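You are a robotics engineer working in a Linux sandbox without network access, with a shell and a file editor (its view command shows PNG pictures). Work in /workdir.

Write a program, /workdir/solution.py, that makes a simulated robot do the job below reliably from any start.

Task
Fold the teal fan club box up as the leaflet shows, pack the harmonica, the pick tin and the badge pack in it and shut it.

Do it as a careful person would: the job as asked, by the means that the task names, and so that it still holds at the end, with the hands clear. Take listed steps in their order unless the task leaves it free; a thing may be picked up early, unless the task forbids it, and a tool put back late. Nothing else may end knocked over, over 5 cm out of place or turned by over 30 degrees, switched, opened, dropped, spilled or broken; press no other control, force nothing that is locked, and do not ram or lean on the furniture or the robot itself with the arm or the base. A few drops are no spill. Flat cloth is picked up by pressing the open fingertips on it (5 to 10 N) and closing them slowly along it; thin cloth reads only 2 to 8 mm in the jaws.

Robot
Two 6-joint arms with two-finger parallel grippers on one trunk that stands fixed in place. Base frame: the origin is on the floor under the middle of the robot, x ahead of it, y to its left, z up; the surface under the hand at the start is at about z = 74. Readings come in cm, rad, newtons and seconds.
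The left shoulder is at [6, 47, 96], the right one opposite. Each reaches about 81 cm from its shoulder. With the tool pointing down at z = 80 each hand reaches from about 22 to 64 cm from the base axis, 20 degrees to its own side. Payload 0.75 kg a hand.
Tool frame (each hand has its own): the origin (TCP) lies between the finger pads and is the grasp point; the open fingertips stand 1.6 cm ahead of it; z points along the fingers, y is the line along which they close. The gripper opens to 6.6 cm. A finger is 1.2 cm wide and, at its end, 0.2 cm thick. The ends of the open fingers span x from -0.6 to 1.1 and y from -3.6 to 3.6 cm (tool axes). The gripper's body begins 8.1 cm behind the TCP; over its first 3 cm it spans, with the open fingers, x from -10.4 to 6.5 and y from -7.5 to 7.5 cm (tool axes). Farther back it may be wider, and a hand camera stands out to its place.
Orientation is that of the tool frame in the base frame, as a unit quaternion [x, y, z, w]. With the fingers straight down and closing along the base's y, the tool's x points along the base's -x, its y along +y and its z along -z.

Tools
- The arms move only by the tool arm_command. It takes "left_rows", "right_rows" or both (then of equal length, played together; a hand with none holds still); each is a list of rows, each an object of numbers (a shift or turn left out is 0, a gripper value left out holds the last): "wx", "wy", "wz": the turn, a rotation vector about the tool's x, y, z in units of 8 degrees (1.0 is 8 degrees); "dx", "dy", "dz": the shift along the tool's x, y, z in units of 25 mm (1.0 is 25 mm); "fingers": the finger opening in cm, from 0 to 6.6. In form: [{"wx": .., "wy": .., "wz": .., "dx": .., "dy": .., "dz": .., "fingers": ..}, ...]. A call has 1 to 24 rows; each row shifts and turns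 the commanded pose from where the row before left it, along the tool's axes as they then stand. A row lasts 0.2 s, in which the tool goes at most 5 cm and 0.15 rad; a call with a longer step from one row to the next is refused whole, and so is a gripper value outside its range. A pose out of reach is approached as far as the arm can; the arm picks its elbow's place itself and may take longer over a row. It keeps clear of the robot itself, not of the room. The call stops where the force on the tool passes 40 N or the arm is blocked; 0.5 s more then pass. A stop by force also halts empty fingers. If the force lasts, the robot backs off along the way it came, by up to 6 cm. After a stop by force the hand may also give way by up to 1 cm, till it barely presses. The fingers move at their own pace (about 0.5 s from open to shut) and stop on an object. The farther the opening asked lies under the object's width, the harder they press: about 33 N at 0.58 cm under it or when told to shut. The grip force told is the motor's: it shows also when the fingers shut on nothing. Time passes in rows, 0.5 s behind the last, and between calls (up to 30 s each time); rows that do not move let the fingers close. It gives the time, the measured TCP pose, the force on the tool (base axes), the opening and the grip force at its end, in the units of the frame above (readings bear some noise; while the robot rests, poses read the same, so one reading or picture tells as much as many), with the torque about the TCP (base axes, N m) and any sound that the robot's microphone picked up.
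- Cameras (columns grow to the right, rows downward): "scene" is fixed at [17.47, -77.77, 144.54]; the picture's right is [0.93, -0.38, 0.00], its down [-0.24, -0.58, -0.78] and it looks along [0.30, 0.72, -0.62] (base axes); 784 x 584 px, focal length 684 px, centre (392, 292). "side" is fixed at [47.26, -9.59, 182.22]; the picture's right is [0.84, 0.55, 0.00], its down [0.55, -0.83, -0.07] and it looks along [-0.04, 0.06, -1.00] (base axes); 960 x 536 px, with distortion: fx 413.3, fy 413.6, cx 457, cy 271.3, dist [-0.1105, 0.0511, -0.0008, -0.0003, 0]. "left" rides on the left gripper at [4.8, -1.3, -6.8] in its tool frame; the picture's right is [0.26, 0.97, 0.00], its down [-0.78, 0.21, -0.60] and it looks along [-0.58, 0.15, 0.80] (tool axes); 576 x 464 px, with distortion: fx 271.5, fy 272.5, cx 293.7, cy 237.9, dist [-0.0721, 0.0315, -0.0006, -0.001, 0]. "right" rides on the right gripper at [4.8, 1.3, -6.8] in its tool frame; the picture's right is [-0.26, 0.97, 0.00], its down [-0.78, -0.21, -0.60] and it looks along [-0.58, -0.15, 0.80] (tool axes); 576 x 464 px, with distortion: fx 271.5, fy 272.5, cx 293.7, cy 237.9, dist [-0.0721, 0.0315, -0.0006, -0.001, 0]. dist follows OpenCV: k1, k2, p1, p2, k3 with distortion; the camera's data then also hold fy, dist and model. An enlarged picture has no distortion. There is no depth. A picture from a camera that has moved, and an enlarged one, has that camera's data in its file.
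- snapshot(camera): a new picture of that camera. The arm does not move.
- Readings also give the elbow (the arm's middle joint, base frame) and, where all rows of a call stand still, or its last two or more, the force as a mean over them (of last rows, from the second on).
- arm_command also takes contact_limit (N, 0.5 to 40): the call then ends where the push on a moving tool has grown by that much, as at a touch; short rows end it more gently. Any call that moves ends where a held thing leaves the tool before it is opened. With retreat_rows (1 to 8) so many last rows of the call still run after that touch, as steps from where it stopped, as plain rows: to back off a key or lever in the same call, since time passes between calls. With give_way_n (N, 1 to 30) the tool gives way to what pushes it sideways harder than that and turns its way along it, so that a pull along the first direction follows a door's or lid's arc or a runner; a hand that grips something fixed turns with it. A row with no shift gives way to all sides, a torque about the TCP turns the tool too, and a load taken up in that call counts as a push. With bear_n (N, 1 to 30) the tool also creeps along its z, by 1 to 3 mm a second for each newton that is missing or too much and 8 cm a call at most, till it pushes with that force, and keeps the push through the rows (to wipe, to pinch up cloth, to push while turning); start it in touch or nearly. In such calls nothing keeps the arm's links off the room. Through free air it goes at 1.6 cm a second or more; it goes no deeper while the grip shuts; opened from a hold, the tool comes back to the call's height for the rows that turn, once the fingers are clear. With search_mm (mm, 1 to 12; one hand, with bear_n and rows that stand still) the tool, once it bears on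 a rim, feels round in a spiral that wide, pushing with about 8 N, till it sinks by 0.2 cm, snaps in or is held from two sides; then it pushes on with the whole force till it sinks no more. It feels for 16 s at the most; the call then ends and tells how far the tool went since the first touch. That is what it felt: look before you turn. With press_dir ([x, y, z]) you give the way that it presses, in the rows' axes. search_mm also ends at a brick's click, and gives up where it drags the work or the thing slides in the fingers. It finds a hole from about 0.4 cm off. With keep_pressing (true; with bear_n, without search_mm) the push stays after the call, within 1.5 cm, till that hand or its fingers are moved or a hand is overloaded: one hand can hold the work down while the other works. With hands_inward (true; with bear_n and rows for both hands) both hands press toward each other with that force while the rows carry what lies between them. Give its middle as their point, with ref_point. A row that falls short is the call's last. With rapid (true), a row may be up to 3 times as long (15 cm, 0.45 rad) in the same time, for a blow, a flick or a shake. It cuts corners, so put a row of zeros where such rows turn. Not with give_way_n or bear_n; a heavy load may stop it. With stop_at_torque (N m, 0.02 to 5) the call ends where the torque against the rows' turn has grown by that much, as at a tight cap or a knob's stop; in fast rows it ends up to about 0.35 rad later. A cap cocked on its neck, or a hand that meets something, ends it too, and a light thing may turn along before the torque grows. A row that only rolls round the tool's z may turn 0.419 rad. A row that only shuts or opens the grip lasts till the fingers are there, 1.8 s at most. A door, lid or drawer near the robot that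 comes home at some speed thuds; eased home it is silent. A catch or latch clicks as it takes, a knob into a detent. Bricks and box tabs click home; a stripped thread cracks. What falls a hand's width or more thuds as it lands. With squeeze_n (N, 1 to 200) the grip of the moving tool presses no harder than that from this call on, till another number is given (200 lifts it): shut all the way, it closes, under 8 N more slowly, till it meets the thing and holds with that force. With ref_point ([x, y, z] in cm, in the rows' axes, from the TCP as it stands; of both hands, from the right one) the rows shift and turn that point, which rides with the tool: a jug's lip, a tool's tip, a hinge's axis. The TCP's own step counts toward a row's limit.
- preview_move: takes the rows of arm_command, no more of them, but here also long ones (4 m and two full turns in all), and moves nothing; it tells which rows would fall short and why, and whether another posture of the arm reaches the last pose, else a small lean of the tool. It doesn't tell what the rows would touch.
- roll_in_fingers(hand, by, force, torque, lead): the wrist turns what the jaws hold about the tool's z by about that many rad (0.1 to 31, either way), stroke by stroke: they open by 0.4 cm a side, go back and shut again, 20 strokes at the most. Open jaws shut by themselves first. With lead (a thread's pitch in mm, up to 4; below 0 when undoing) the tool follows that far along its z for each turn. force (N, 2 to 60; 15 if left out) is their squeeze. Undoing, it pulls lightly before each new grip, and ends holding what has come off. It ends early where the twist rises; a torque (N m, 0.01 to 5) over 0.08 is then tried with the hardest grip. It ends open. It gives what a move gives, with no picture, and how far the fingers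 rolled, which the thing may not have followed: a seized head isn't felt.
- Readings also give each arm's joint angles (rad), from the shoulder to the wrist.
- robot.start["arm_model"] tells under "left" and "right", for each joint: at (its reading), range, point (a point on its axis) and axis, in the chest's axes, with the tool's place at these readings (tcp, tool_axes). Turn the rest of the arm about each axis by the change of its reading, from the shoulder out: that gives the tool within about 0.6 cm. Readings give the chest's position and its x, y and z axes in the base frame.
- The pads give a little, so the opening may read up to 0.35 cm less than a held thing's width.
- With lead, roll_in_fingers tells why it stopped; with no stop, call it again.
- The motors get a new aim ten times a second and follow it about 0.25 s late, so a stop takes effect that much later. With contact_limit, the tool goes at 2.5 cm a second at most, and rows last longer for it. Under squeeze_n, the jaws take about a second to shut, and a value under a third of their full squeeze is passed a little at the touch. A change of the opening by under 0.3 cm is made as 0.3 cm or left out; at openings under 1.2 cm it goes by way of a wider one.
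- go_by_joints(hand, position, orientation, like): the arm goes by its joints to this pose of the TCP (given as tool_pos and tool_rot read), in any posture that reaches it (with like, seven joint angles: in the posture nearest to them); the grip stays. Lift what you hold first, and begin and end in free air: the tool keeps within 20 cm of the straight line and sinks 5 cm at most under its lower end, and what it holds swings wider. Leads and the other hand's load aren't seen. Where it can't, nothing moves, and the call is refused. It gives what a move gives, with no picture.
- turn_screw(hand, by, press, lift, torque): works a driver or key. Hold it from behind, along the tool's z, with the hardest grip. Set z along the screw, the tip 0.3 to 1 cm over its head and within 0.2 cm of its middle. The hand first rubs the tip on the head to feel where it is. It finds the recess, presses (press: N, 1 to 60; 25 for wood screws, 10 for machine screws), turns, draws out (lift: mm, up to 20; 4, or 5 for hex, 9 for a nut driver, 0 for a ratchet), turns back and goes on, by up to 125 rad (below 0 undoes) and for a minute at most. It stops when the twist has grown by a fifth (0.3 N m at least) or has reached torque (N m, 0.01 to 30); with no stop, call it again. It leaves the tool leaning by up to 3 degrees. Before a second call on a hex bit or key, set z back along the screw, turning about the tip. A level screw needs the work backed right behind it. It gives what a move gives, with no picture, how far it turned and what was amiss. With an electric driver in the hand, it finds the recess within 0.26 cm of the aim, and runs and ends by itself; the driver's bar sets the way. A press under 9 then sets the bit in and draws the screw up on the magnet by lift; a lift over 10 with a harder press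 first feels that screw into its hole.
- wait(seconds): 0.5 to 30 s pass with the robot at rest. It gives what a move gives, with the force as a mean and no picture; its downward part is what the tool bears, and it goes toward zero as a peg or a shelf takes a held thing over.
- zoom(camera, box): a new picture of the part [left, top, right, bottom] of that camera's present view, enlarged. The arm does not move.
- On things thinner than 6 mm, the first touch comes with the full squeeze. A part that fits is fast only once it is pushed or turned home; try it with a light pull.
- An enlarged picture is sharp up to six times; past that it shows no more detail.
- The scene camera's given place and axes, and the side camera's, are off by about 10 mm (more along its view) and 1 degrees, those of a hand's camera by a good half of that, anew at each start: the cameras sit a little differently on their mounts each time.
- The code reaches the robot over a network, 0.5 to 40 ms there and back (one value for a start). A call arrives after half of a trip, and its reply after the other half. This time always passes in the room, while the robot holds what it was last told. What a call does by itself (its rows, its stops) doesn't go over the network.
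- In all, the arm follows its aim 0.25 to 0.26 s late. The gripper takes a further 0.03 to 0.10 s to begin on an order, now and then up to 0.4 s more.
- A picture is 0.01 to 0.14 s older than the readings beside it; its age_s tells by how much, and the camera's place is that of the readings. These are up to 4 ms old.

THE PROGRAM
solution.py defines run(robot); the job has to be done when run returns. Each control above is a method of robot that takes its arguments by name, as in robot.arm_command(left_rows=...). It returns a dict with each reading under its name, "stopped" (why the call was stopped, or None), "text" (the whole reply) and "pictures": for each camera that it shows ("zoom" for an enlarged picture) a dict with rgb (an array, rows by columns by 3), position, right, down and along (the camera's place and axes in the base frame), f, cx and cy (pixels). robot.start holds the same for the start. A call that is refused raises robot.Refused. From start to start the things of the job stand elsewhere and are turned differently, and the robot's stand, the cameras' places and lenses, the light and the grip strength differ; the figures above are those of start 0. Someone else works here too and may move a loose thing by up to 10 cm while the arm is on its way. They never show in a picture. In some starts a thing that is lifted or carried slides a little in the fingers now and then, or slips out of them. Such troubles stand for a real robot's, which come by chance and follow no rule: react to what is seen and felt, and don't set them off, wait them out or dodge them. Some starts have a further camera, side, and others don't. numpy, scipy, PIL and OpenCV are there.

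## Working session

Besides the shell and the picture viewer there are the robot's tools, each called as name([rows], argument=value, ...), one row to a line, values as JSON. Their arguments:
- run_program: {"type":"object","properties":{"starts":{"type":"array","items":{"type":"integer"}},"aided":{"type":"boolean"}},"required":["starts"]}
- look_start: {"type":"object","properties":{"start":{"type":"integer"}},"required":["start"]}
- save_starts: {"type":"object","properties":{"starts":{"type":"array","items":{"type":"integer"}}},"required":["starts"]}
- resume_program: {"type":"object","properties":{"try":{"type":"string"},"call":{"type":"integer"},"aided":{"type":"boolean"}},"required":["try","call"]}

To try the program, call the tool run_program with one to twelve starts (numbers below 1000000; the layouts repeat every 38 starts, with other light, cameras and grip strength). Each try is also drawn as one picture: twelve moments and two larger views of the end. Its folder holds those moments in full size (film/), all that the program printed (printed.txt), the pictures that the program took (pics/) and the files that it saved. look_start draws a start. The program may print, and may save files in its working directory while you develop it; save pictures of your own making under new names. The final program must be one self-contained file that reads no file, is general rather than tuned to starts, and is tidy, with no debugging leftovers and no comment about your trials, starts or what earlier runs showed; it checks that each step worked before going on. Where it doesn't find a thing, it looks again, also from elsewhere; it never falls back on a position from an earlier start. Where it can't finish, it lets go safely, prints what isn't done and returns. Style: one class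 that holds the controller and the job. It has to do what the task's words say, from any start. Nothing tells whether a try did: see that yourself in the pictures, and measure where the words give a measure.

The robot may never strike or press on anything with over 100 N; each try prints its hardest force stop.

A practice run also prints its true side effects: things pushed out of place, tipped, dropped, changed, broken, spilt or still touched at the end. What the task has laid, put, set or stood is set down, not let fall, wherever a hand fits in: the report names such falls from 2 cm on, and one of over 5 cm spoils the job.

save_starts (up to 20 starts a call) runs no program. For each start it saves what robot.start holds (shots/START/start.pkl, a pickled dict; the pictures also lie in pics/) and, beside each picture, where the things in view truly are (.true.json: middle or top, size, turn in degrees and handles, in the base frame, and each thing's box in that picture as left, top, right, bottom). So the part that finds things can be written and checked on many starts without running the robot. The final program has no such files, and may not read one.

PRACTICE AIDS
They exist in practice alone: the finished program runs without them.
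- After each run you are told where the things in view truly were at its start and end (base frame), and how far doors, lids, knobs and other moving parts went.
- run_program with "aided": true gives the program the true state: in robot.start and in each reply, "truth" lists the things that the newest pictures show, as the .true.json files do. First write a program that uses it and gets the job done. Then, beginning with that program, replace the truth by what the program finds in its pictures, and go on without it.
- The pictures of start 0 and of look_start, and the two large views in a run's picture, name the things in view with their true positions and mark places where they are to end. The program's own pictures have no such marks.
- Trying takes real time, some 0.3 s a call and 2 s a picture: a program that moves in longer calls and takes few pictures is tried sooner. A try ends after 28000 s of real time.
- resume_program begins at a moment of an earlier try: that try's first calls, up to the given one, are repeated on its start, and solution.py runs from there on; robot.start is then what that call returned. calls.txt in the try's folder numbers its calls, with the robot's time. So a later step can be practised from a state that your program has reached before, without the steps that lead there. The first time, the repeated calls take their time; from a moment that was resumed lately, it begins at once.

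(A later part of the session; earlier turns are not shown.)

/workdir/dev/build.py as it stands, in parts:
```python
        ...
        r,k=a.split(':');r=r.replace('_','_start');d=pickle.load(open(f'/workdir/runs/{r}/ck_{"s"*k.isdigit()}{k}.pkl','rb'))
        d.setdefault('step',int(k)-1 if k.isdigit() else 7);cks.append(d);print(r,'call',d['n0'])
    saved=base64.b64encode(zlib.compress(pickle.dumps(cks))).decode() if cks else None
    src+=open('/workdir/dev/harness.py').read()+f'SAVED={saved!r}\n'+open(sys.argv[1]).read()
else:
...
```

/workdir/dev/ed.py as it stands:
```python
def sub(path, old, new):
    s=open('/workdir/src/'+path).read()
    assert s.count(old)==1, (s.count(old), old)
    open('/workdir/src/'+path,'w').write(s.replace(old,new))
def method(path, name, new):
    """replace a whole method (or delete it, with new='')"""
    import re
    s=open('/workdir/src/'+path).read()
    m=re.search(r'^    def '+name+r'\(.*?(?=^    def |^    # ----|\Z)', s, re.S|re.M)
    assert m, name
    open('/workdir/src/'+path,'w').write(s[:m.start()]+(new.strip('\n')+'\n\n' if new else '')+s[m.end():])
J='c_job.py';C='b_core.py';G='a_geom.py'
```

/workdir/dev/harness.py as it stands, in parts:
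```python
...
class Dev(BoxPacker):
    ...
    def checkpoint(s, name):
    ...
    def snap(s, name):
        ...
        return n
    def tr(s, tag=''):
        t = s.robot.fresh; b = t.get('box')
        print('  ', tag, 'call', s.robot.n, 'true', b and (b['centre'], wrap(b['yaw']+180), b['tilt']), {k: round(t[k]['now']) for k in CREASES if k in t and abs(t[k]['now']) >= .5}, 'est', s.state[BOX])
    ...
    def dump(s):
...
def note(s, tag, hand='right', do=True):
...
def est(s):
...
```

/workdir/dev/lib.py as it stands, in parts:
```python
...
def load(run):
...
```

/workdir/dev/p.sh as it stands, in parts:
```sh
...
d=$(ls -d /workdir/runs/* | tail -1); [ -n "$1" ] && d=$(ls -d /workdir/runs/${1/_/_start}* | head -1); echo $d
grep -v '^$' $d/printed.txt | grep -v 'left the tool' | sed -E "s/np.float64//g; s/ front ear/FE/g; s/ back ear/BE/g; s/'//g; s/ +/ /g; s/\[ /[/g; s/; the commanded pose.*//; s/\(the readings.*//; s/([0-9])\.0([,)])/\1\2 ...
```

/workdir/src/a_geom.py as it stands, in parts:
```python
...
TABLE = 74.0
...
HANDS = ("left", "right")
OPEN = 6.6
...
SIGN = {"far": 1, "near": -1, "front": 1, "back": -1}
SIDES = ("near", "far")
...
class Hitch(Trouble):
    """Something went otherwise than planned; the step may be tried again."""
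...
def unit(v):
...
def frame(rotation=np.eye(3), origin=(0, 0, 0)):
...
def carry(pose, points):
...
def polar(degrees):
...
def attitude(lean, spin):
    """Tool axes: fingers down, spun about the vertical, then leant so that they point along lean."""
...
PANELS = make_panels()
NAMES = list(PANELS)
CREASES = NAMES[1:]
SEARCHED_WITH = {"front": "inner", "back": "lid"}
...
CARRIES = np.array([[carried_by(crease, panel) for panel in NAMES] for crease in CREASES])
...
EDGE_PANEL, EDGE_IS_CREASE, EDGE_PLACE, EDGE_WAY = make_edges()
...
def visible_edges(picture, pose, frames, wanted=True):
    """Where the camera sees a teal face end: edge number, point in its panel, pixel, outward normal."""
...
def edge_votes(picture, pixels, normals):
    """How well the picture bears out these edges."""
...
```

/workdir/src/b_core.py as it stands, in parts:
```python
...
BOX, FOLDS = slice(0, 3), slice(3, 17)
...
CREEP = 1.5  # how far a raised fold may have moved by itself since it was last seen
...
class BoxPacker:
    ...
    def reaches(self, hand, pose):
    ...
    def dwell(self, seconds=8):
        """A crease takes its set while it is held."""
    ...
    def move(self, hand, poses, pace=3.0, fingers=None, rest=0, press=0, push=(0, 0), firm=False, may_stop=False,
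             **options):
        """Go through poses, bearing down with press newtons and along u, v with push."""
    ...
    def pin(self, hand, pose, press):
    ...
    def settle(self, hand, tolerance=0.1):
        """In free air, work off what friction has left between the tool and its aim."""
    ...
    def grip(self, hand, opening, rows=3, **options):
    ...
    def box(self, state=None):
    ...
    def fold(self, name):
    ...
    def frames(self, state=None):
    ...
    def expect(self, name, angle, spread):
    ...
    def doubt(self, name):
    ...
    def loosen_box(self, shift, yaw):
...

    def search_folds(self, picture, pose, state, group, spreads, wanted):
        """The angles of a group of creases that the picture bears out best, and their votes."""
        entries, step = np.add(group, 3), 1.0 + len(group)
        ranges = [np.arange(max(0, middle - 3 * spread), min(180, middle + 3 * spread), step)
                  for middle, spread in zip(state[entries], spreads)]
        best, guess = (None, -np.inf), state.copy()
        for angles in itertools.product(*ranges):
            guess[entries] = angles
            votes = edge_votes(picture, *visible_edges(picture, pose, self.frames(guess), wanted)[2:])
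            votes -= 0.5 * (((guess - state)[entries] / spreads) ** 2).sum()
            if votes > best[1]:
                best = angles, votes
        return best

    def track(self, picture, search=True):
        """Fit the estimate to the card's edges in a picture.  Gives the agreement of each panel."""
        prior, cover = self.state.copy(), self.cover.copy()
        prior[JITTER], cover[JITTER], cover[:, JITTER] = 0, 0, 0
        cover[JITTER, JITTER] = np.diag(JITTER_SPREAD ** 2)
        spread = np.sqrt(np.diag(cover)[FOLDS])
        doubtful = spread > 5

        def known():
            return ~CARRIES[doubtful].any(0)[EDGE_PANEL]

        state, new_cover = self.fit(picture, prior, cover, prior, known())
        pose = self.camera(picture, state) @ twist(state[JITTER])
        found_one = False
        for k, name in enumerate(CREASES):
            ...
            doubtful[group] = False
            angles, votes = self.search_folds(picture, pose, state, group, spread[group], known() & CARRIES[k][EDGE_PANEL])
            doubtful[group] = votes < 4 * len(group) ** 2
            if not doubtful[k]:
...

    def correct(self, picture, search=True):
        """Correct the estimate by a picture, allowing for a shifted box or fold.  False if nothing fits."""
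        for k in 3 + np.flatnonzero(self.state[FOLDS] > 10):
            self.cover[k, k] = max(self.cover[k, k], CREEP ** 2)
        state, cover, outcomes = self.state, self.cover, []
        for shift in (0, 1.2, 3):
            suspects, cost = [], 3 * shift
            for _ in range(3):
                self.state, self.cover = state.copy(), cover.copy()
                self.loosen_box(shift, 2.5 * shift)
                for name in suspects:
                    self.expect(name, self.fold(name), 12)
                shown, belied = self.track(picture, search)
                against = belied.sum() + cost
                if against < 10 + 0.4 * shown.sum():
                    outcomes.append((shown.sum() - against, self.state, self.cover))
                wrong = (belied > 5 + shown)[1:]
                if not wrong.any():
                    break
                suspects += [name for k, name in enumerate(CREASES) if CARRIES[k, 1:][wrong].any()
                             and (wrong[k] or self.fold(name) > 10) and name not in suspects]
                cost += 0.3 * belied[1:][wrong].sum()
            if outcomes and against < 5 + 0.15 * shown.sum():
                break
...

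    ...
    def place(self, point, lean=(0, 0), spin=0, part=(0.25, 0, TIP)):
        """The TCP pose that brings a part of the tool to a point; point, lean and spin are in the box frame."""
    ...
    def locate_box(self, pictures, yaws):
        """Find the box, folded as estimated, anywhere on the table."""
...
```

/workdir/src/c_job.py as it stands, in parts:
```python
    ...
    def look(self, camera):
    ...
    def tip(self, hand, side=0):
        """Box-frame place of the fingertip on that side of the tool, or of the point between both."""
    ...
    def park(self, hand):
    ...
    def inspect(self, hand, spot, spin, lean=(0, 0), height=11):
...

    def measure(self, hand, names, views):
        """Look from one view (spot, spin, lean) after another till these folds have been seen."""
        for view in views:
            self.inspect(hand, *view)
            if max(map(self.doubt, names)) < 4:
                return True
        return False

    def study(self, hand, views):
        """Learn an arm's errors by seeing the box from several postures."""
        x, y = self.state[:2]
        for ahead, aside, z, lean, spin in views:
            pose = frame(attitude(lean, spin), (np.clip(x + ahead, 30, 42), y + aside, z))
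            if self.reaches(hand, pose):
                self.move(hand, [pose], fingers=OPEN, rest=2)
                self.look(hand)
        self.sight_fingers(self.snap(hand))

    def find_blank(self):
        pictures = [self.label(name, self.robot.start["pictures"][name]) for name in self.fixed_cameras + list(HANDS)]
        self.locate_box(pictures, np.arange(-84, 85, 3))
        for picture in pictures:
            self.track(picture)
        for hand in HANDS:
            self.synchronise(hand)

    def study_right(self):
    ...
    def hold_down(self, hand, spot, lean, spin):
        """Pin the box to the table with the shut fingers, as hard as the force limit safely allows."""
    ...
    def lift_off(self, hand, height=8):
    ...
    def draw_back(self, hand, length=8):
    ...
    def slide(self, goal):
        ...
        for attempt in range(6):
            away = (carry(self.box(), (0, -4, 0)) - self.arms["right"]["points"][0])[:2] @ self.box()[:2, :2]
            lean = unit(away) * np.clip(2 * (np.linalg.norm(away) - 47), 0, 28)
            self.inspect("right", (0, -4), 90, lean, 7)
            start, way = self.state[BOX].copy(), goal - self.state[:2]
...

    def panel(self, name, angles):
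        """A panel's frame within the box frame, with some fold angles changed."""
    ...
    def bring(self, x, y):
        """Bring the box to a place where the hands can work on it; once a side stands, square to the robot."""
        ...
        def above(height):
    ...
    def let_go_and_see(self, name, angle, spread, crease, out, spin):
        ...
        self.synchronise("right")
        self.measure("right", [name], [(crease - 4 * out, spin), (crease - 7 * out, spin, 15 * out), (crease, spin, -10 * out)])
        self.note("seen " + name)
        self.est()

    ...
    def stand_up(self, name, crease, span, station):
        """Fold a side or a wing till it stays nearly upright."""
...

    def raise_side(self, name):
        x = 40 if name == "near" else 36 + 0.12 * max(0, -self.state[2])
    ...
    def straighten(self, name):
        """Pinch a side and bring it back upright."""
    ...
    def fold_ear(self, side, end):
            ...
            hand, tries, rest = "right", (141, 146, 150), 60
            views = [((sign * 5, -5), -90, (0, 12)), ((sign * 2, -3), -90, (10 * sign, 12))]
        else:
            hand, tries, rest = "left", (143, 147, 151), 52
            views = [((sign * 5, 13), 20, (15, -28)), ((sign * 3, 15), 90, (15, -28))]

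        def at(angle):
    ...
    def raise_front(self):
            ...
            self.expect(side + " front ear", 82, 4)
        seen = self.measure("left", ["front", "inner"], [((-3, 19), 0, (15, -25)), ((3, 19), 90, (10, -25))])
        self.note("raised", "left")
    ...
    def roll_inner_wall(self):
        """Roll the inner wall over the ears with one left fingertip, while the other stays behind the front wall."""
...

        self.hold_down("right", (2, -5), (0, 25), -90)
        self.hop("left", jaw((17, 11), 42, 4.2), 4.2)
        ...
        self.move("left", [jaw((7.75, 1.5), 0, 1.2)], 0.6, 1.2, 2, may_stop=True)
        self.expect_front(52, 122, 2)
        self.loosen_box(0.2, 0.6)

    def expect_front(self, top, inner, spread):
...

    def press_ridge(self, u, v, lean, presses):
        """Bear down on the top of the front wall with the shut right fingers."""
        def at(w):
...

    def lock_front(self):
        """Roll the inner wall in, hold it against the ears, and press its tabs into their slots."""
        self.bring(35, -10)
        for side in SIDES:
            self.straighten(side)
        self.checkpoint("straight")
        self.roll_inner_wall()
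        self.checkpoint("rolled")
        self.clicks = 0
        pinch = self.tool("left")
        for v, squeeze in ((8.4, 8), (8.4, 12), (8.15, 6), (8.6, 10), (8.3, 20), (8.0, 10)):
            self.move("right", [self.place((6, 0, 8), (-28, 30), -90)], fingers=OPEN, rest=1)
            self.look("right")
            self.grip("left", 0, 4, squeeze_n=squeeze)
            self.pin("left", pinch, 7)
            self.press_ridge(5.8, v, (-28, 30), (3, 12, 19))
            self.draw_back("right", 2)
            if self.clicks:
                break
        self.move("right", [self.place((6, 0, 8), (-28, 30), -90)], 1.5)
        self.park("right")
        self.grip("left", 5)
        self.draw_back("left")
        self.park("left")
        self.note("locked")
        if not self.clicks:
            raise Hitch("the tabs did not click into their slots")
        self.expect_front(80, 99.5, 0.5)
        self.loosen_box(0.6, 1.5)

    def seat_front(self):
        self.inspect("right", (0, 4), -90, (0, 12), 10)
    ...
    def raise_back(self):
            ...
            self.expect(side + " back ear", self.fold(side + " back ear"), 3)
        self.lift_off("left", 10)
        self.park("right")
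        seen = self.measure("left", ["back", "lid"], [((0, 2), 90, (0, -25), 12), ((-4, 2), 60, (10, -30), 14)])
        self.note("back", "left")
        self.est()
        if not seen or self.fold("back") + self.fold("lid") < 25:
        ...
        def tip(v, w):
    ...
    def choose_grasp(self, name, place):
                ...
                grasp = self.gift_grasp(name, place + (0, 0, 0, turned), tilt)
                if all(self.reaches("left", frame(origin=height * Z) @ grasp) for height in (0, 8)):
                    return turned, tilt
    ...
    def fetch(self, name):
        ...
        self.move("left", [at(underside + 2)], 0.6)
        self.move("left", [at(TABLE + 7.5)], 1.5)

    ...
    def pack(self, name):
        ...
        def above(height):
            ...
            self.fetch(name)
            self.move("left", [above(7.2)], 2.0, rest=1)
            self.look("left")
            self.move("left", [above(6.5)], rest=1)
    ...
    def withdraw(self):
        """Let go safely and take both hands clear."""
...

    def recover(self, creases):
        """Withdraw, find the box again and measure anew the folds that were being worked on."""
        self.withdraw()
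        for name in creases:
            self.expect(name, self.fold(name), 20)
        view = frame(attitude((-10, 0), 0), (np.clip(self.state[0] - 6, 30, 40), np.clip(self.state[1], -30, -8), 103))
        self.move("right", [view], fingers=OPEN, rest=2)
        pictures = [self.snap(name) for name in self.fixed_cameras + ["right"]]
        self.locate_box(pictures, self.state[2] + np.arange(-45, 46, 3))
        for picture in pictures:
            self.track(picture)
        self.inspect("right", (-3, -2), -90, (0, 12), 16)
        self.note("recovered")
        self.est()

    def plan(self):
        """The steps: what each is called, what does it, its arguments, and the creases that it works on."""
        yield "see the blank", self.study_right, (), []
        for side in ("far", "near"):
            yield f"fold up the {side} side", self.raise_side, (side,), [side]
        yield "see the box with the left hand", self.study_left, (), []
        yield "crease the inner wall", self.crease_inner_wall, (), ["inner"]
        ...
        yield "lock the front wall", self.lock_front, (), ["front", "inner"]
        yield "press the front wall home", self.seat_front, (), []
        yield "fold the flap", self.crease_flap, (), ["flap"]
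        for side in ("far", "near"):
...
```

```bash
cd /workdir && kill -- -$(cat /tmp/bash_jobs.1000/ef8a98c89e49/pid); cat > /tmp/ed1.py <<'E'
exec(open('/workdir/dev/ed.py').read())
sub(C,'''    def track(self, picture, search=True):
        """Fit the estimate to the card's edges in a picture.  Gives the agreement of each panel."""''','''    def track(self, picture, search, heeded):
        """Fit the estimate to the edges of the heeded panels.  Gives how the picture agrees with each panel."""''')
sub(C,"            return ~CARRIES[doubtful].any(0)[EDGE_PANEL]","            return (heeded & ~CARRIES[doubtful].any(0))[EDGE_PANEL]")
sub(C,"np.arange(max(0, middle - 3 * spread), min(180, middle + 3 * spread), step)","np.arange(max(-12, middle - 3 * spread), min(130, middle + 3 * spread), step)")
method(C,'correct','''
    def correct(self, picture, search=True):
        """Correct the estimate by a picture, allowing for a shifted box and for bent panels.  False if nothing fits."""
        for k in 3 + np.flatnonzero(CARRIES[self.state[FOLDS] > 10].any(0)[1:]):
            self.cover[k, k] = max(self.cover[k, k], CREEP ** 2)
        state, cover, outcomes = self.state, self.cover, []
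        for shift in (0, 1.2, 3):
            heeded, cost = np.ones(len(NAMES), bool), 3 * shift
            while True:
                self.state, self.cover = state.copy(), cover.copy()
                self.loosen_box(shift, 2.5 * shift)
                shown, belied = self.track(picture, search, heeded)
                against, bent = belied.sum() + cost, belied > 5 + shown
                if against < 6 + 0.3 * shown.sum() and not outcomes and heeded.all():
                    return True
                if against < 8 + 0.5 * shown.sum():
                    outcomes.append((shown.sum() - against, self.state, self.cover))
                if not bent.any() or not heeded.all():
                    break
                heeded, cost = ~bent, cost + 0.4 * belied[bent].sum()
        _, self.state, self.cover = max(outcomes, key=lambda outcome: outcome[0], default=(0, state, cover))
        return bool(outcomes)
''')
E
python3 /tmp/ed1.py
sed -i 's/if .n. not in p or p/if np.sqrt(np.diag(p["cover"]))[[3,5]].min()>15 or "n" not in p or p/' dev/replay.py
(python3 dev/replay.py '063_start[0-2]' all > /tmp/r1.txt & python3 dev/replay.py '063_start[3-9]' all > /tmp/r2.txt; wait); cat /tmp/r1.txt /tmp/r2.txt | cut -c1-150 | grep -v 'True True .* {} ' ;  cat /tmp/r1.txt /tmp/r2.txt | grep -c 'True True .* {} '
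```

```text
0 177 r True True [ 1.  -0.3  0.5] [0.  0.1] {far: (89, 83, 1)} 0.1
0 558 r False True [0.4 0.5 1.1] [0.6 0.4] {front: (62, 51, 1), inner: (117, 63, 3)} 0.6
0 585 r True True [0.4 0.3 0.8] [ 0. -0.] {far: (92, 86, 1)} 0.1
0 621 l False True [0.2 0.1 1.1] [ 0.5 -0.1] {front: (60, 50, 1), inner: (117, 62, 3)} 0.5
0 685 l False False [-0.2  0.6  0.8] [0. 0.] {front: (69, 47, 2), inner: (132, 57, 2), nearBE: (79, 63, 2), farBE: (82, 66, 2)} 0.5
1 437 r False True [0.5 0.2 0.8] [-0. -0.] {} 0.8
1 456 l False True [0.2 1.5 0.5] [-0.1  1.4] {front: (9, 0, 1), inner: (71, 51, 2)} 0.8
1 474 r False True [0.4 0.  1.1] [-0.  0.] {front: (9, 0, 1), inner: (79, 50, 3)} 0.8
1 488 r False True [0.4 0.  1.1] [-0.  0.] {inner: (104, 50, 2)} 0.8
10 16 r False True [-0.7 -0.1 -0.5] [-0. -0.] {} 0.1
10 247 r True True [-0.3 -0.1 -0.3] [ 0. -0.] {inner: (22, 34, 3)} 0.4
10 576 r False True [-0.3  1.8 -0.6] [0.3 2. ] {front: (90, 51, 1), top: (52, 39, 2), inner: (129, 70, 3)} 0.4
10 591 r False True [-0.3  1.9 -0.8] [0.3 2.2] {front: (90, 51, 1), top: (52, 39, 2), inner: (129, 70, 3)} 0.6
10 606 r False True [ 0.3  1.8 -0.4] [0.5 1. ] {front: (87, 51, 2), top: (51, 39, 2), inner: (129, 70, 2)} 0.4
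11 120 r True True [ 0.7  0.3 -2. ] [1.  0.7] {far: (54, 30, 2)} 0.8
11 377 r True True [-0.  -0.4 -0.1] [0. 0.] {inner: (14, 31, 2)} 0.4
11 768 r False False [ 0.2 -1.2  1.7] [0. 0.] {front: (90, 123, 2), inner: (122, 3, 2), near: (88, 40, 2), nearFE: (90, 150, 2), far: (88, 40, 2), far
11 837 l False False [-0.1 -0.5 -0.6] [0. 0.] {inner: (175, 5, 2)} 0.7
11 908 l False True [ 0.1 -0.7 -0.5] [ 0.3 -1.6] {top: (53, 62, 1), inner: (127, 5, 2), nearBE: (80, 65, 1), farBE: (83, 67, 1)} 0.6
2 132 r True True [ 0.7 -0.  -0.5] [-0.1 -0. ] {near: (27, 21, 2)} 0.5
2 801 l False False [0.8 5.1 6.5] [0. 0.] {} 0.4
2 813 r False True [ 1.3 -0.   0.5] [ 0.6 -0.3] {} 0.6
2 853 l False False [1.2 5.4 7.1] [0. 0.] {} 0.3
2 909 l False False [1.4 5.7 7.7] [0. 0.] {} 0.4
2 921 r False True [ 1.2 -0.2  0.1] [0.7 1. ] {} 0.1
2 962 l False False [1.1 5.2 7.7] [0. 0.] {} 0.3
401 0.38072907894924096 22.70189118385315
3 845 r True True [ 0.4  0.4 -0.7] [-0.2  0.2] {lid: (16, 8, 2)} 5.3
4 908 r True True [-0.1 -0.   1.2] [-0.2  0.2] {lid: (3, 14, 3)} 6.2
5 573 l False False [-0.2  0.1 -0.4] [0. 0.] {top: (50, 35, 2), inner: (149, 73, 2)} 0.9
5 636 l False False [-0.2  0.1 -0.4] [0. 0.] {top: (48, 34, 2), inner: (158, 71, 2), nearBE: (81, 65, 2), farBE: (83, 67, 2)} 0.8
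5 670 r True True [0.5 0.3 0.1] [ 0.1 -0.1] {near: (80, 85, 1)} 0.2
5 705 l False False [-0.1  0.1 -0.5] [0. 0.] {top: (47, 34, 2), inner: (156, 71, 2), nearBE: (81, 65, 2), farBE: (83, 67, 2)} 0.9
6 647 r False True [-0.8  1.3  0.9] [-0.3 -0. ] {front: (93, 74, 1), inner: (122, 34, 2), far: (90, 79, 2)} 1.0
7 753 l False False [-0.7  6.3  7.1] [0. 0.] {} 0.2
7 806 l False False [-0.7  6.2  6.2] [0. 0.] {} 0.5
7 818 r False True [ 1.1  0.2 -0.4] [0.6 1.1] {} 0.1
8 59 r True True [ 0.2 -0.5  0.1] [-0.3 -0.1] {far: (10, 17, 2)} 0.3
8 84 r True True [ 1.1  0.3 -1.5] [0.6 0.7] {far: (1, 26, 2)} 0.4
8 89 r False True [ 0.5 -0.4 -0.2] [0. 0.] {} 0.1
9 693 l False True [0.2 0.6 0.8] [-0.1  0. ] {top: (51, 41, 1), inner: (147, 73, 1), nearBE: (83, 66, 1)} 0.7
9 728 r True True [0.8 0.6 0.7] [ 0.3 -0. ] {near: (79, 84, 0)} 0.7
9 760 l False True [0.  0.8 0.4] [-0.2  0.2] {inner: (150, 71, 1), nearBE: (83, 66, 1)} 0.7
553 0.33351442654352725 6.181718349456787
27
```

```bash
cd /workdir && cat > /tmp/ed1.py <<'E'
exec(open('/workdir/dev/ed.py').read())
method(C,'search_folds','''
    def search_folds(self, picture, pose, state, group, spreads, wanted):
        """The angles of a group of creases that the picture bears out best; None if it leaves them open."""
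        entries, step = np.add(group, 3), 1.0 + len(group)
        choices = np.array(list(itertools.product(*(np.arange(max(-12, middle - 3 * spread), min(130, middle + 3 * spread), step)
                                                    for middle, spread in zip(state[entries], spreads)))))
        votes, guess = -0.5 * (((choices - state[entries]) / spreads) ** 2).sum(1), state.copy()
        for k, angles in enumerate(choices):
            guess[entries] = angles
            votes[k] += edge_votes(picture, *visible_edges(picture, pose, self.frames(guess), wanted)[2:])
        best, weights = choices[votes.argmax()], np.exp((votes - votes.max()) / 3)
        scatter = np.sqrt(np.average((choices - best) ** 2, 0, weights)).max()
        self.dbg.append((group, best, votes.max(), scatter, choices, votes)) if hasattr(self, "dbg") else 0
        return best if votes.max() > 4 * len(group) ** 2 and scatter < 600 else None
''')
sub(C,'''            angles, votes = self.search_folds(''','''            angles = self.search_folds(''')
sub(C,"doubtful[group] = votes < 4 * len(group) ** 2","doubtful[group] = angles is None")
E
python3 /tmp/ed1.py
cat > dev/srch.py <<'E'
import sys;sys.path.insert(0,'/workdir/dev')
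from lib import *
R=[]
for r in sorted(glob.glob(f'/workdir/runs/{sys.argv[1]}*')):
    r=r.split('/')[-1];J,d=load(r)
    for p in d['log']:
        sd0=np.sqrt(np.diag(p['cover']))[FOLDS]
        if 'n' not in p or p['camera'] not in HANDS or sd0.max()<5 or sd0[[0,2]].min()>15 or sd0[[3,4]].min()>15: continue
        t=p['truth']
        if any(abs(p['state'][3+i]-t[k]['now'])>10+3*sd0[i] for i,k in enumerate(CREASES) if k in t): continue
        J.state,J.cover=p['state'].copy(),p['cover'].copy();J.dbg=[]
        ok=J.correct(p);seen=set()
        for g,best,v,sc,ch,votes in J.dbg:
            if g[0] in seen: continue
            seen.add(g[0])
            for i,k in enumerate(g):
                if CREASES[k] in t: R.append((r[9:],p['call'],CREASES[k],t[CREASES[k]]['now'],best[i],J.fold(CREASES[k]),J.doubt(CREASES[k]),v,sc,len(g),ch,votes))
pickle.dump(R,open(sys.argv[2],'wb'))
E
(python3 dev/srch.py '063_start[0-2]' /tmp/s1.pkl & python3 dev/srch.py '063_start[3-9]' /tmp/s2.pkl; wait); cat > /tmp/x.py <<'E'
import pickle,numpy as np
R=pickle.load(open('/tmp/s1.pkl','rb'))+pickle.load(open('/tmp/s2.pkl','rb'))
for n in sorted({r[2] for r in R}):
    a=[r for r in R if r[2]==n and r[6]<4]
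    print(n,len([r for r in R if r[2]==n]),len(a),'err',np.round(np.percentile([abs(r[5]-r[3]) for r in a],[50,90,100]),1) if a else '','votes',np.round(np.percentile([r[7] for r in a],[5,50])) if a else '','scatter',np.round(np.percentile([r[8] for r in a],[50,90,100]),1) if a else '')
for r in R:
    if r[6]<4 and (abs(r[5]-r[3])>6 or r[8]>7): print(r[0],r[1],r[2],np.round(r[3:9],1))
E
python3 /tmp/x.py
```

```text
back 14 1 err [3.5 3.5 3.5] votes [18. 18.] scatter [10.5 10.5 10.5]
far 48 48 err [ 0.5  3.4 24.9] votes [23. 42.] scatter [ 3.1  7.3 35. ]
far back ear 11 11 err [0.1 0.3 0.3] votes [10. 10.] scatter [11.9 12.7 12.8]
far front ear 7 6 err [0.3 1.7 3. ] votes [16. 23.] scatter [2.4 5.6 8.7]
far wing 13 13 err [0.8 1.6 2.6] votes [30. 35.] scatter [ 3.5 11.7 16.8]
flap 5 5 err [2.1 3.3 3.3] votes [35. 38.] scatter [ 2.7  9.2 11.2]
front 10 10 err [0.6 1.5 3. ] votes [80. 87.] scatter [2.  3.1 3.2]
inner 41 41 err [ 1.6  5.8 17.1] votes [19. 23.] scatter [ 8.4 12.  26. ]
lid 18 2 err [4.7 7.2 7.9] votes [17. 17.] scatter [ 9.  10.2 10.5]
near 43 35 err [0.3 1.1 5.7] votes [ 8. 34.] scatter [ 1.4  3.1 10.1]
near back ear 11 11 err [0.2 0.6 0.9] votes [10. 10.] scatter [10.3 11.2 12.7]
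near front ear 10 10 err [0.3 0.9 1.3] votes [15. 19.] scatter [15.2 21.3 28.6]
near wing 9 9 err [0.9 1.9 1.9] votes [16. 20.] scatter [ 2.4  6.8 16.1]
0 224 inner [23.5 28.  26.1  2.8 19.6  9.9]
0 242 inner [32.8 35.5 31.5  1.6 22.  13.9]
0 281 near back ear [78.4 77.  78.9  0.8 10.4 11.2]
0 296 far back ear [82.1 81.  82.2  0.8 10.2 11.8]
0 336 near front ear [83.1 81.  83.4  0.7 19.2 15. ]
0 369 inner [60.  50.  53.5  1.6 84.7  3.1]
1 297 inner [21.8 20.  20.1  2.4 21.   7.8]
1 315 inner [33.  27.4 28.5  2.  21.8  9.7]
1 367 near back ear [79.7 79.  79.9  0.9 10.3 10.6]
1 380 far back ear [84.8 83.  84.8  0.8 10.  11.6]
1 417 near front ear [82.5 81.  82.6  0.6 13.2 28.6]
10 227 inner [20.9 20.  19.9  2.6 21.   8.4]
10 247 inner [34.  20.3 21.9  2.7 23.3  9.9]
10 299 near back ear [82.1 81.  83.   0.8 10.2 10.3]
10 312 far back ear [82.7 81.  82.9  0.8 10.2 11.7]
10 348 near front ear [82.2 79.  81.9  0.7 19.3 11.1]
10 382 far [77.9 69.9 74.2  1.8 26.3  8.4]
11 120 far [29.5 50.  54.4  1.5 42.  35. ]
11 294 inner [-0.  -4.   0.7  1.1 22.6 10.2]
11 327 inner [-0.5 -6.  -0.4  1.4 26.9 26. ]
11 357 inner [20.8 22.  21.5  2.7 20.2  8.6]
11 377 inner [31.  14.4 13.9  2.3 20.8 12. ]
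11 430 near back ear [80.3 79.  80.4  0.8 10.3 10.3]
11 444 far back ear [82.4 81.  82.3  0.8 10.2 11.9]
2 132 near [20.9 28.9 26.6  2.2 27.7 10.1]
2 237 inner [20.  24.  22.9  2.9 23.3  8.3]
2 256 inner [32.4 28.3 28.9  1.7 23.8 10.6]
2 276 near back ear [81.6 79.  81.5  0.9 10.3  9.9]
2 289 far back ear [82.  79.  81.7  0.8 11.3 11.1]
2 325 near front ear [82.9 81.  82.6  0.6 19.2 13.8]
2 771 back [33.8 30.  30.3  1.5 17.5 10.5]
2 771 lid [11.3 21.  19.2  2.4 17.5 10.5]
3 269 inner [19.2 16.  16.3  2.7 22.5  8.8]
3 289 inner [29.8 22.9 25.5  2.3 22.7  9.9]
3 330 near back ear [83.5 81.  83.6  0.9 10.2 10.5]
3 344 far back ear [81.3 79.  81.4  0.8 10.3 12.5]
3 384 near front ear [83.  83.  84.3  0.7 17.  15.7]
4 250 inner [ 4.   6.   5.7  1.3 22.  11.4]
4 276 inner [28.9 17.4 17.5  2.7 20.8  9.3]
4 331 near back ear [79.6 79.  79.9  0.8 10.3  9.7]
4 344 far back ear [81.6 79.  81.5  0.8 10.3 12.7]
4 384 near front ear [81.6 81.  82.5  0.6 16.2 20.5]
4 711 far wing [ 6.7  0.   5.   1.4 36.  13. ]
4 728 far wing [13.5  6.  10.9  1.9 35.  16.8]
5 212 inner [25.5 24.  23.   2.7 22.3  9.4]
5 231 inner [36.4 29.4 32.6  1.4 22.8 12. ]
5 263 near back ear [80.8 79.  80.7  0.9 10.3 10.3]
5 278 far back ear [83.2 81.  83.3  0.7 10.2 12.2]
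5 315 near front ear [80.6 79.  81.2  0.6 18.3 13.4]
6 196 inner [ 0.2  4.   2.   1.2 20.9  8.4]
6 228 inner [29.9 28.  27.   2.5 18.6 10.2]
6 278 near back ear [80.1 79.  80.3  0.8 10.3 10.4]
6 291 far back ear [80.7 79.  80.6  0.8 10.3 11.7]
6 327 near front ear [80.7 79.  81.   0.6 19.3 15.9]
6 343 far front ear [82.5 87.  85.5  0.7 13.7  8.7]
7 212 inner [17.4 22.  21.5  2.9 17.2  9.5]
7 228 inner [27.2 31.2 27.6  1.9 20.  14.2]
7 251 near back ear [79.9 79.  80.5  0.8 10.3 12.7]
7 264 far back ear [83.4 81.  83.4  0.7 10.2 12.8]
7 300 near front ear [80.8 79.  80.5  0.6 19.3 12.1]
7 491 flap [10.4  2.   7.1  1.8 38.  11.2]
7 627 near wing [ 3.9  0.   2.   1.8 19.7 16.1]
7 730 lid [13.  15.  14.6  2.2 17.   7.5]
8 59 far [17.4  0.  10.2  1.7 49.8 22.8]
8 84 far [25.8  0.   1.3  1.6 50.1 27.6]
8 99 far [25.8 32.  30.2  2.6 51.3 12.1]
9 261 inner [24.9 28.  26.5  2.6 22.6  9.8]
9 279 inner [34.3 30.4 30.9  1.6 22.8 12.1]
9 315 near back ear [82.4 81.  82.5  0.9 10.2 10.2]
9 330 far back ear [84.4 83.  84.7  0.7 10.  11.9]
9 365 near front ear [78.7 77.  78.8  0.6 17.4 15.4]
```

```bash
cd /workdir && python3 dev/show.py 063_10 247t 063_11 377t 120t 063_8 84t
```

```text
(no output)
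```

View /tmp/a.png

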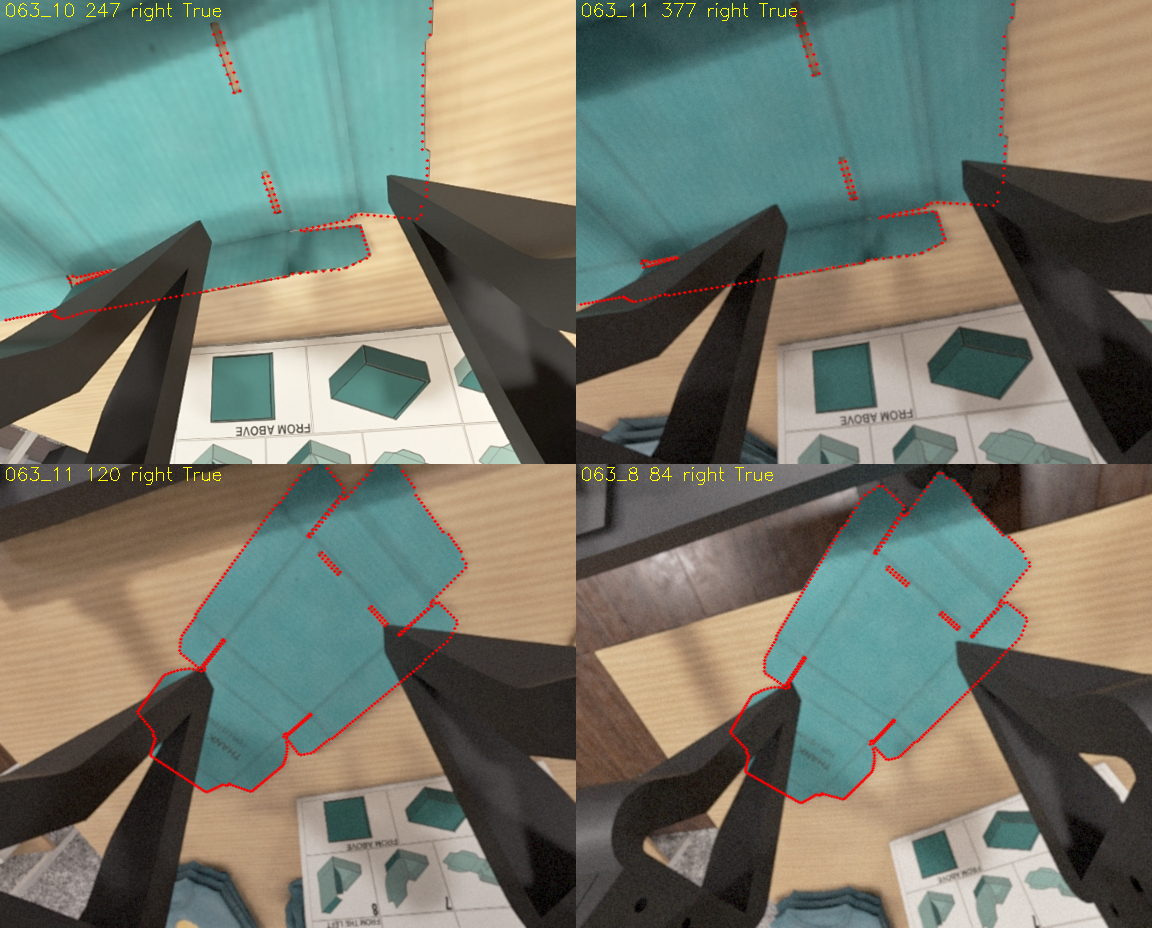

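```bash
cd /workdir && cat > /tmp/x.py <<'E'
import pickle,numpy as np
R=pickle.load(open('/tmp/s1.pkl','rb'))+pickle.load(open('/tmp/s2.pkl','rb'))
def margin(r):
    ch,v=r[10],r[11];far=abs(ch-ch[v.argmax()]).max(1)>9
    return v.max()-v[far].max() if far.any() else 99
for n in sorted({r[2] for r in R}):
    a=[r for r in R if r[2]==n and r[6]<4]
    print(n,'good',np.round(np.percentile([margin(r) for r in a if abs(r[5]-r[3])<5],[0,10,50]),1),'bad',[round(margin(r),1) for r in a if abs(r[5]-r[3])>=5], [(round(r[3]),round(margin(r),1)) for r in a if margin(r)<2.5 and n!='inner'])
E
python3 /tmp/x.py | sed 's/np.float64//g'
```

```text
back good [1. 1. 1.] bad [] [(34, (1.0))]
far good [ 0.4  2.2 33.9] bad [(0.1), (1.2), (3.9)] [(78, (0.4)), (17, (1.0)), (30, (0.1)), (78, (2.1)), (77, (0.5)), (75, (0.6)), (78, (2.4)), (17, (1.2))]
far back ear good [9.  9.3 9.8] bad [] []
far front ear good [13.7 15.9 18.7] bad [] []
far wing good [ 0.3  0.3 23.4] bad [] [(0, (0.3)), (7, (0.3)), (14, (0.3)), (0, (0.3)), (1, (0.3))]
flap good [ 0.4  1.  25.1] bad [] [(10, (0.4)), (64, (2.0))]
front good [ 9.7 16.9 30.3] bad [] []
inner good [0.  0.2 1.8] bad [(31.4), (0.4), (22.2), (0.0), (0.1)] []
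lid good [3.8 3.8 3.8] bad [(1.0)] [(11, (1.0))]
near good [ 1.9 21.6 34.1] bad [(1.7)] [(21, (1.7)), (80, (1.9))]
near back ear good [8.9 9.  9.5] bad [] []
near front ear good [ 5.8  8.1 10.8] bad [] []
near wing good [ 0.3  8.8 23.4] bad [] [(4, (0.3))]
```

```bash
cd /workdir && cat > /tmp/ed1.py <<'E'
exec(open('/workdir/dev/ed.py').read())
sub(C,'''        best, weights = choices[votes.argmax()], np.exp((votes - votes.max()) / 3)
        scatter = np.sqrt(np.average((choices - best) ** 2, 0, weights)).max()
        self.dbg.append((group, best, votes.max(), scatter, choices, votes)) if hasattr(self, "dbg") else 0
        return best if votes.max() > 4 * len(group) ** 2 and scatter < 600 else None
''','''        best = choices[votes.argmax()]
        rival = votes[abs(choices - best).max(1) > 9].max(initial=0)
        return best if votes.max() > max(4 * len(group) ** 2, rival + 2.5) else None
''')
method(J,'measure','''
    def measure(self, hand, names, views):
        """Look from one view (spot, spin, lean, height) after another till these folds have been seen."""
        for spot, spin, lean, height in views:
            if self.reaches(hand, self.place((*spot, height), lean, spin)):
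                self.inspect(hand, spot, spin, lean, height)
                if max(map(self.doubt, names), default=0) < 4:
                    return True
        return False

    def reaching_lean(self, hand, spot):
        """The lean with which a hand reaches a spot of the box."""
        away = (carry(self.box(), (*spot, 0)) - self.arms[hand]["points"][0])[:2] @ self.box()[:2, :2]
        return unit(away) * np.clip(2 * (np.linalg.norm(away) - 47), 0, 28)

    def survey(self, panel, names):
        """See a panel from several sides, with either hand, till these folds have been seen."""
        middle = carry(self.panel(panel, {}), (*PANELS[panel][3].mean(0), 0))
        height = max(12, middle[2] + 9)
        for hand, other in (HANDS[::-1], HANDS):
            self.park(other)
            spots = [(middle[:2] + 2 * polar(spin), spin) for spin in (-90, 90, 0, 180, 45, -45)]
            if self.measure(hand, names, [(spot, spin, self.reaching_lean(hand, spot), height) for spot, spin in spots]):
                return True
        return False
''')
sub(J,'''            away = (carry(self.box(), (0, -4, 0)) - self.arms["right"]["points"][0])[:2] @ self.box()[:2, :2]
            lean = unit(away) * np.clip(2 * (np.linalg.norm(away) - 47), 0, 28)
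''','''            lean = self.reaching_lean("right", (0, -4))
''')
sub(J,'''        self.measure("right", [name], [(crease - 4 * out, spin), (crease - 7 * out, spin, 15 * out), (crease, spin, -10 * out)])
''','''        across, beyond = np.degrees(np.arctan2(out[1], out[0])), crease + 4 * out
        views = [(crease - 4 * out, spin, (0, 0), 11), (beyond, across, self.reaching_lean("right", beyond), 10)]
        self.measure("right", [name], views[::1 if angle > 45 else -1] + [(crease - 7 * out, spin, 15 * out, 11)])
''')
sub(J,'''[((sign * 5, -5), -90, (0, 12)), ((sign * 2, -3), -90, (10 * sign, 12))]''','''[((sign * 5, -5), -90, (0, 12), 11), ((sign * 2, -3), -90, (10 * sign, 12), 11)]''')
sub(J,'''[((sign * 5, 13), 20, (15, -28)), ((sign * 3, 15), 90, (15, -28))]''','''[((sign * 5, 13), 20, (15, -28), 11), ((sign * 3, 15), 90, (15, -28), 11)]''')
sub(J,'''[((-3, 19), 0, (15, -25)), ((3, 19), 90, (10, -25))]''','''[((-3, 19), 0, (15, -25), 11), ((3, 19), 90, (10, -25), 11)]''')
sub(J,'''        for picture in pictures:
            self.track(picture)
        for hand in HANDS:''','''        for picture in pictures:
            self.correct(picture)
        for hand in HANDS:''')
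method(J,'raise_side','''
    def raise_sides(self):
        """The side that is the easier to reach comes first; by it the box is then turned square."""
        for name in SIDES[::1 if self.state[2] > 12 else -1]:
            x = 40 if name == "near" else 36 + 0.12 * max(0, -self.state[2])
            self.stand_up(name, np.array([8.15 * SIGN[name], 0]), 5.0, (x, -21.5))
''')
sub(J,'''self.hold_down("right", (2, -5), (0, 25), -90)''','''self.hold_down("right", (4.2, -2.5), (0, 20), -90)''')
sub(J,'''        self.expect_front(52, 122, 2)
        self.loosen_box(0.2, 0.6)
''','''        self.expect_front(89.5, 52, 122, 2)
        self.loosen_box(0.2, 0.6)
''')
method(J,'expect_front','''
    def expect_front(self, front, top, inner, spread):
        for name, angle in (("front", front), ("top", top), ("inner", inner)):
            self.expect(name, angle, spread)
        for side in SIDES:
            self.expect(side, 88.5 if front > 85 else 83, min(spread, 4))
            self.expect(side + " front ear", 89.6 if front > 85 else 83, min(spread, 4))
''')
method(J,'press_ridge','''
    def press_tabs(self, pinch, v, push):
        """Bear on the top of the front wall with the right hand, and thrust the pinched walls down with the left."""
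        def ridge(w):
            return self.place((6.8, v, w), (-19, 13), -90)

        def stroke(depth, press):
            self.move("left", [pinch @ frame(origin=depth * Z)], 0.3, rest=2, press=press, may_stop=True)
            self.note(f"stroke {depth}", "left")

        self.move("right", [self.place((7, 3, 8), (-19, 13), -90)], fingers=OPEN, rest=2)
        self.look("right")
        self.grip("right", 0)
        for w in (7, 6.2):
            self.move("right", [ridge(w)], 1.5, rest=1)
        self.settle("right")
        for press in (3, 12, 20):
            self.move("right", [ridge(5.1)], 0.5, rest=2, press=press, push=(0, -press / 5), may_stop=True)
            self.note(f"press {press}")
        if self.tip("right")[2] < 4.4:
            return
        self.dwell()
        for depth, press in ((1.0, push), (-0.3, 0), (1.2, push + 2)):
            if not self.clicks:
                stroke(depth, press)
        if not self.clicks:
            self.move("right", [ridge(5.1)], 0.5, rest=2, press=35, push=(0, -5), may_stop=True)
            self.note("shove")
        if self.clicks:
            self.grip("left", 3)
            self.move("right", [ridge(5.0)], 0.5, rest=2, press=20, push=(0, -4), may_stop=True)
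            self.dwell()
            self.draw_back("left", 6)
            self.note("seated")
''')
method(J,'lock_front','''
    def lock_front(self):
        """Roll the inner wall in, pinch it against the ears, and press its tabs into their slots."""
        if not self.clicks:
            self.bring(35, -11.5)
            for side in SIDES:
                self.straighten(side)
            self.checkpoint("straight")
            self.roll_inner_wall()
            pinch = self.place((-3.4, 8.35, 2.7), (33, 0), 0)
            self.move("left", [pinch], 0.6, rest=2, may_stop=True)
            self.lift_off("right", 7)
            for v, squeeze, push in ((8.12, 8, 12), (7.85, 6, 13), (8.4, 10, 14), (8.1, 14, 15)):
                self.grip("left", 0, 4, squeeze_n=squeeze)
                self.pin("left", pinch, 4)
                self.note("pinched", "left")
                self.press_tabs(pinch, v, push)
                self.draw_back("right", 3)
                if self.clicks:
                    break
            self.withdraw()
            self.note("locked")
        if not self.clicks:
            self.expect_front(51, 38, 67, 4.5)
            raise Hitch("the tabs did not click into their slots")
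        self.expect_front(89.5, 92, 87.5, 1)
        self.loosen_box(0.6, 1.5)
''')
method(J,'seat_front','')
sub(J,'''        self.lift_off("left", 10)
        self.park("right")
        seen = self.measure("left", ["back", "lid"], [((0, 2), 90, (0, -25), 12), ((-4, 2), 60, (10, -30), 14)])
        self.note("back", "left")
''','''        self.lift_off("left", 10)
        seen = self.survey("lid", ["back", "lid"])
        self.note("back")
''')
sub(J,'''        self.move("left", [at(TABLE + 7.5)], 1.5)''','''        self.move("left", [at(TABLE + 10)], 1.5)''')
sub(J,'''            self.move("left", [above(7.2)], 2.0, rest=1)
''','''            self.move("left", [above(10)], 2.0, rest=1)
''')
sub(J,"for height in (0, 8)):","for height in (0, 9.2)):")
method(J,'recover','''
    def recover(self, creases):
        """Withdraw, find the box again and measure anew the folds that were being worked on."""
        self.withdraw()
        for name in creases:
            self.expect(name, self.fold(name), 18)
        view = frame(attitude((-10, 0), 0), (np.clip(self.state[0] - 6, 30, 40), np.clip(self.state[1], -30, -8), 103))
        self.move("right", [view], fingers=OPEN, rest=2)
        pictures = [self.snap(name) for name in self.fixed_cameras + ["right"]]
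        self.locate_box(pictures, self.state[2] + np.arange(-45, 46, 3))
        for picture in pictures:
            self.correct(picture, search=False)
        self.survey("floor", [])
        for name in creases:
            if self.doubt(name) > 4:
                self.survey(SEARCHED_WITH.get(name, name), [name])
        self.note("recovered")
        self.est()
''')
sub(J,'''        for side in ("far", "near"):
            yield f"fold up the {side} side", self.raise_side, (side,), [side]
''','''        yield "fold up the sides", self.raise_sides, (), SIDES
''')
sub(J,'''        yield "press the front wall home", self.seat_front, (), []
''','')
s=open('/workdir/dev/harness.py').read()
a=s.index('    def track(s');b=s.index('    def tr(s')
s=s[:a]+'''    def correct(s, p, *a, **k):
        n = BoxPacker.correct(s, p, *a, **k)
        if s.log and s.log[-1].get('call') == p.get('call'): s.log[-1].update(after=s.state.copy(), n=n)
        return n
'''+s[b:]
s=s.replace("d.setdefault","d.setdefault")
open('/workdir/dev/harness.py','w').write(s)
E
python3 /tmp/ed1.py; cat dev/mock.py; grep -n 'self.track\|\.shown' src/*.py
```

```text
# kinematic dry run of solution.py: mock.py START [true box x y yaw]
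import sys,pickle,os,io,contextlib,json
import numpy as np
G={};exec(open('/workdir/solution.py').read(),G);globals().update({k:v for k,v in G.items() if not k.startswith('__')})
os.makedirs('/tmp/mock',exist_ok=True);os.chdir('/tmp/mock')
from scipy.spatial import cKDTree
def cub(x,y,z):
    g=[np.linspace(a,b,int(abs(b-a)/1.)+2) for a,b in(x,y,z)];p=np.stack(np.meshgrid(*g),-1).reshape(-1,3)
    return p[np.any([(p[:,k]==g[k][0])|(p[:,k]==g[k][-1]) for k in range(3)],0)]
BODY=np.vstack([cub((-3,3),(-7.5,7.5),(-8.1,-11)),cub((-10.4,-3),(-2.5,2.5),(-8.1,-13)),cub((3.5,6.5),(-2.6,2.6),(-5.8,-8.3)),cub((-3,3),(-3,3),(-11,-22))])
def hull(w):
    f=[(0.3+a*(.5+.37*t),sg*(w/2+b*(.2+.44*t)),TIP-t) for t in np.arange(0,8,1.) for a in(-1,0,1) for b in(0,1) for sg in(-1,1)]
    return np.vstack([BODY,f])
CARD=[]
for k,n in enumerate(NAMES):
    g=np.stack(np.meshgrid(np.arange(-14,14,.5),np.arange(-35,20,.5)),-1).reshape(-1,2);g=np.vstack([g[within(PANELS[n][3],g)],EDGE_PLACE[EDGE_PANEL==k,:2]]);CARD.append(np.c_[g,0*g[:,0]])
JOB=[]
_i=G['Dev'].__init__
def init(s,*a): JOB.append(s);_i(s,*a)
G['Dev'].__init__=init
_par=G['Dev'].pinch_and_roll;import glob
G['Dev'].squeeze=lambda s,h:5
G['Dev'].width=lambda s,h:max(.3,s.reading[h+'_grip_width'])
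def _note(s,t,h='right',d=1):
    m.tag=t
    if t.startswith('press'): s.clicks=2
G['Dev'].note=_note
G['Dev'].load=lambda s,h:21
G['Dev'].est=lambda s:0
G['Dev'].holds=lambda s,n:True
TR={o['name']:o for f in glob.glob(f'/workdir/shots/{sys.argv[1]}/pics/*.true.json') for o in json.load(open(f))['things']}
G['Dev'].spot_gift=lambda s,n,p,near=None:np.array([*TR[n]['centre'][:2],74.9,TR[n]['yaw']] if near is None else near,float)
G['Dev'].pinch_and_roll=lambda s,o,sp,span,a,most,lim:(_par(s,o,sp,span,a,most,lim),min(lim,a+most+25))[1]
def _track(s,p,*a,**k):
    for n in CREASES:
        if s.doubt(n)>4: s.expect(n,getattr(s,'mockrest',{}).get(n,s.fold(n)+27*('ear' in n)+3*(n in SIGN or 'wing' in n)),1)
    return 100
G['Dev'].track=_track
class Mock:
    Refused=RuntimeError
    def __init__(s,d):
        d['truth']=[dict(name=n,now=60) for n in CREASES]
        s.start=d;s.J=BoxPacker(s);s.q={h:s.J.read_joints(h) for h in HANDS};s.c={h:s.J.read_pose(h) for h in HANDS};s.w={h:6.6 for h in HANDS};s.t=0;s.n=0
        if SAVED:
            v=min(pickle.loads(zlib.decompress(base64.b64decode(SAVED))),key=lambda d:d['reading']['time']);s.c=dict(v['command']);s.q=dict(v['aim']);s.w={h:v['reading'][h+'_grip_width'] for h in HANDS};s.n=v['n0']
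    def reply(s):
        s.n+=1;r=dict(s.start,time=s.t,text='',stopped=None);r.pop('truth',0)
        for h in HANDS:
            q=s.q[h]-s.J.softness(h,s.q[h]).mean(0);T=s.J.forward(h,q)[0]
            r.update({h+'_tool_pos':T[:3,3],h+'_tool_rot':Rotation.from_matrix(T[:3,:3]).as_quat(),h+'_joint angles':np.insert(q,2,0),h+'_grip_width':s.w[h]})
        return r
    def arm_command(s,left_rows=None,right_rows=None,**k):
        R=dict(left=left_rows,right=right_rows);n=max(len(r or[]) for r in R.values());assert n<=24;worst=[99,99,99,99,99];C=cKDTree(np.vstack([carry(f,c) for f,c in zip(JOB[0].frames(),CARD)]))
        for i in range(n):
            for h in HANDS:
                if R[h]:
                    r=R[h][i];x=np.r_[[r.get(a,0)*2.5 for a in('dx','dy','dz')],[np.radians(r.get(a,0)*8) for a in('wx','wy','wz')]]
                    assert np.linalg.norm(x[:3])<=5 and np.linalg.norm(x[3:])<=.15
                    s.c[h]=s.c[h]@twist(x);q=s.J.solve(h,s.c[h],s.q[h]);s.w[h]=r.get('fingers',s.w[h])
                    if q is None:print('MOCK unreachable',s.n+1,h)
                    else:s.q[h]=q
            T={h:s.J.forward(h,s.q[h]-s.J.softness(h,s.q[h]).mean(0)+JOB[0].joint_errors(h))[0] for h in HANDS};P={h:carry(T[h],hull(s.w[h])) for h in HANDS};A=np.vstack(list(P.values()));B=np.vstack([p[:len(BODY)] for p in P.values()])
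            worst=np.minimum(worst,[cKDTree(P['left']).query(P['right'],distance_upper_bound=6)[0].min(),np.hypot(np.maximum(A[:,0]-18.5,0),np.maximum(A[:,2]-83,0)).min(),B[:,2].min()-74,C.query(B,distance_upper_bound=6)[0].min(),np.r_[A[A[:,1]>7,2],99].min()-76.9])
        bad=np.where(worst<[2.3,1.2,1.2,1.2,1.2],worst.round(1),9);new=(bad!=getattr(s,'bad',9)).any() and (bad<9).any();s.bad=bad
        if new:print('MOCK call',s.n+1,'after',getattr(s,'tag',''),'hands/stand/table/card/items',worst)
        s.t+=.5+.2*n;return s.reply()
    def go_by_joints(s,hand,position,orientation,like=None):
        s.c[hand]=frame(Rotation.from_quat(orientation).as_matrix(),position);s.q[hand]=s.J.solve(hand,s.c[hand],s.q[hand]);return s.reply()
    def snapshot(s,camera):
        s.n+=1;p=s.start['pictures'][camera];return dict(text='',stopped=None,pictures={camera:dict(p,rgb=p['rgb']*0)})
    def wait(s,seconds):return s.reply()
m=Mock(pickle.load(open(f'/workdir/shots/{sys.argv[1]}/start.pkl','rb')));buf=io.StringIO()
G['MOCK']=True;G['STIFFNESS']=G['STIFFNESS']*1e6
with contextlib.redirect_stdout(buf):run(m)
o=buf.getvalue();i=o.find('Traceback')
print('\n'.join(l for l in o.split('\n') if l.startswith('MOCK') or l.startswith('##') or ': ' in l and not l.startswith(' ')));print(o[i:].strip()[-900:] if i>=0 else 'ok',m.n,round(m.t))
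src/b_core.py:428:                shown, belied = self.track(picture, search, heeded)
```

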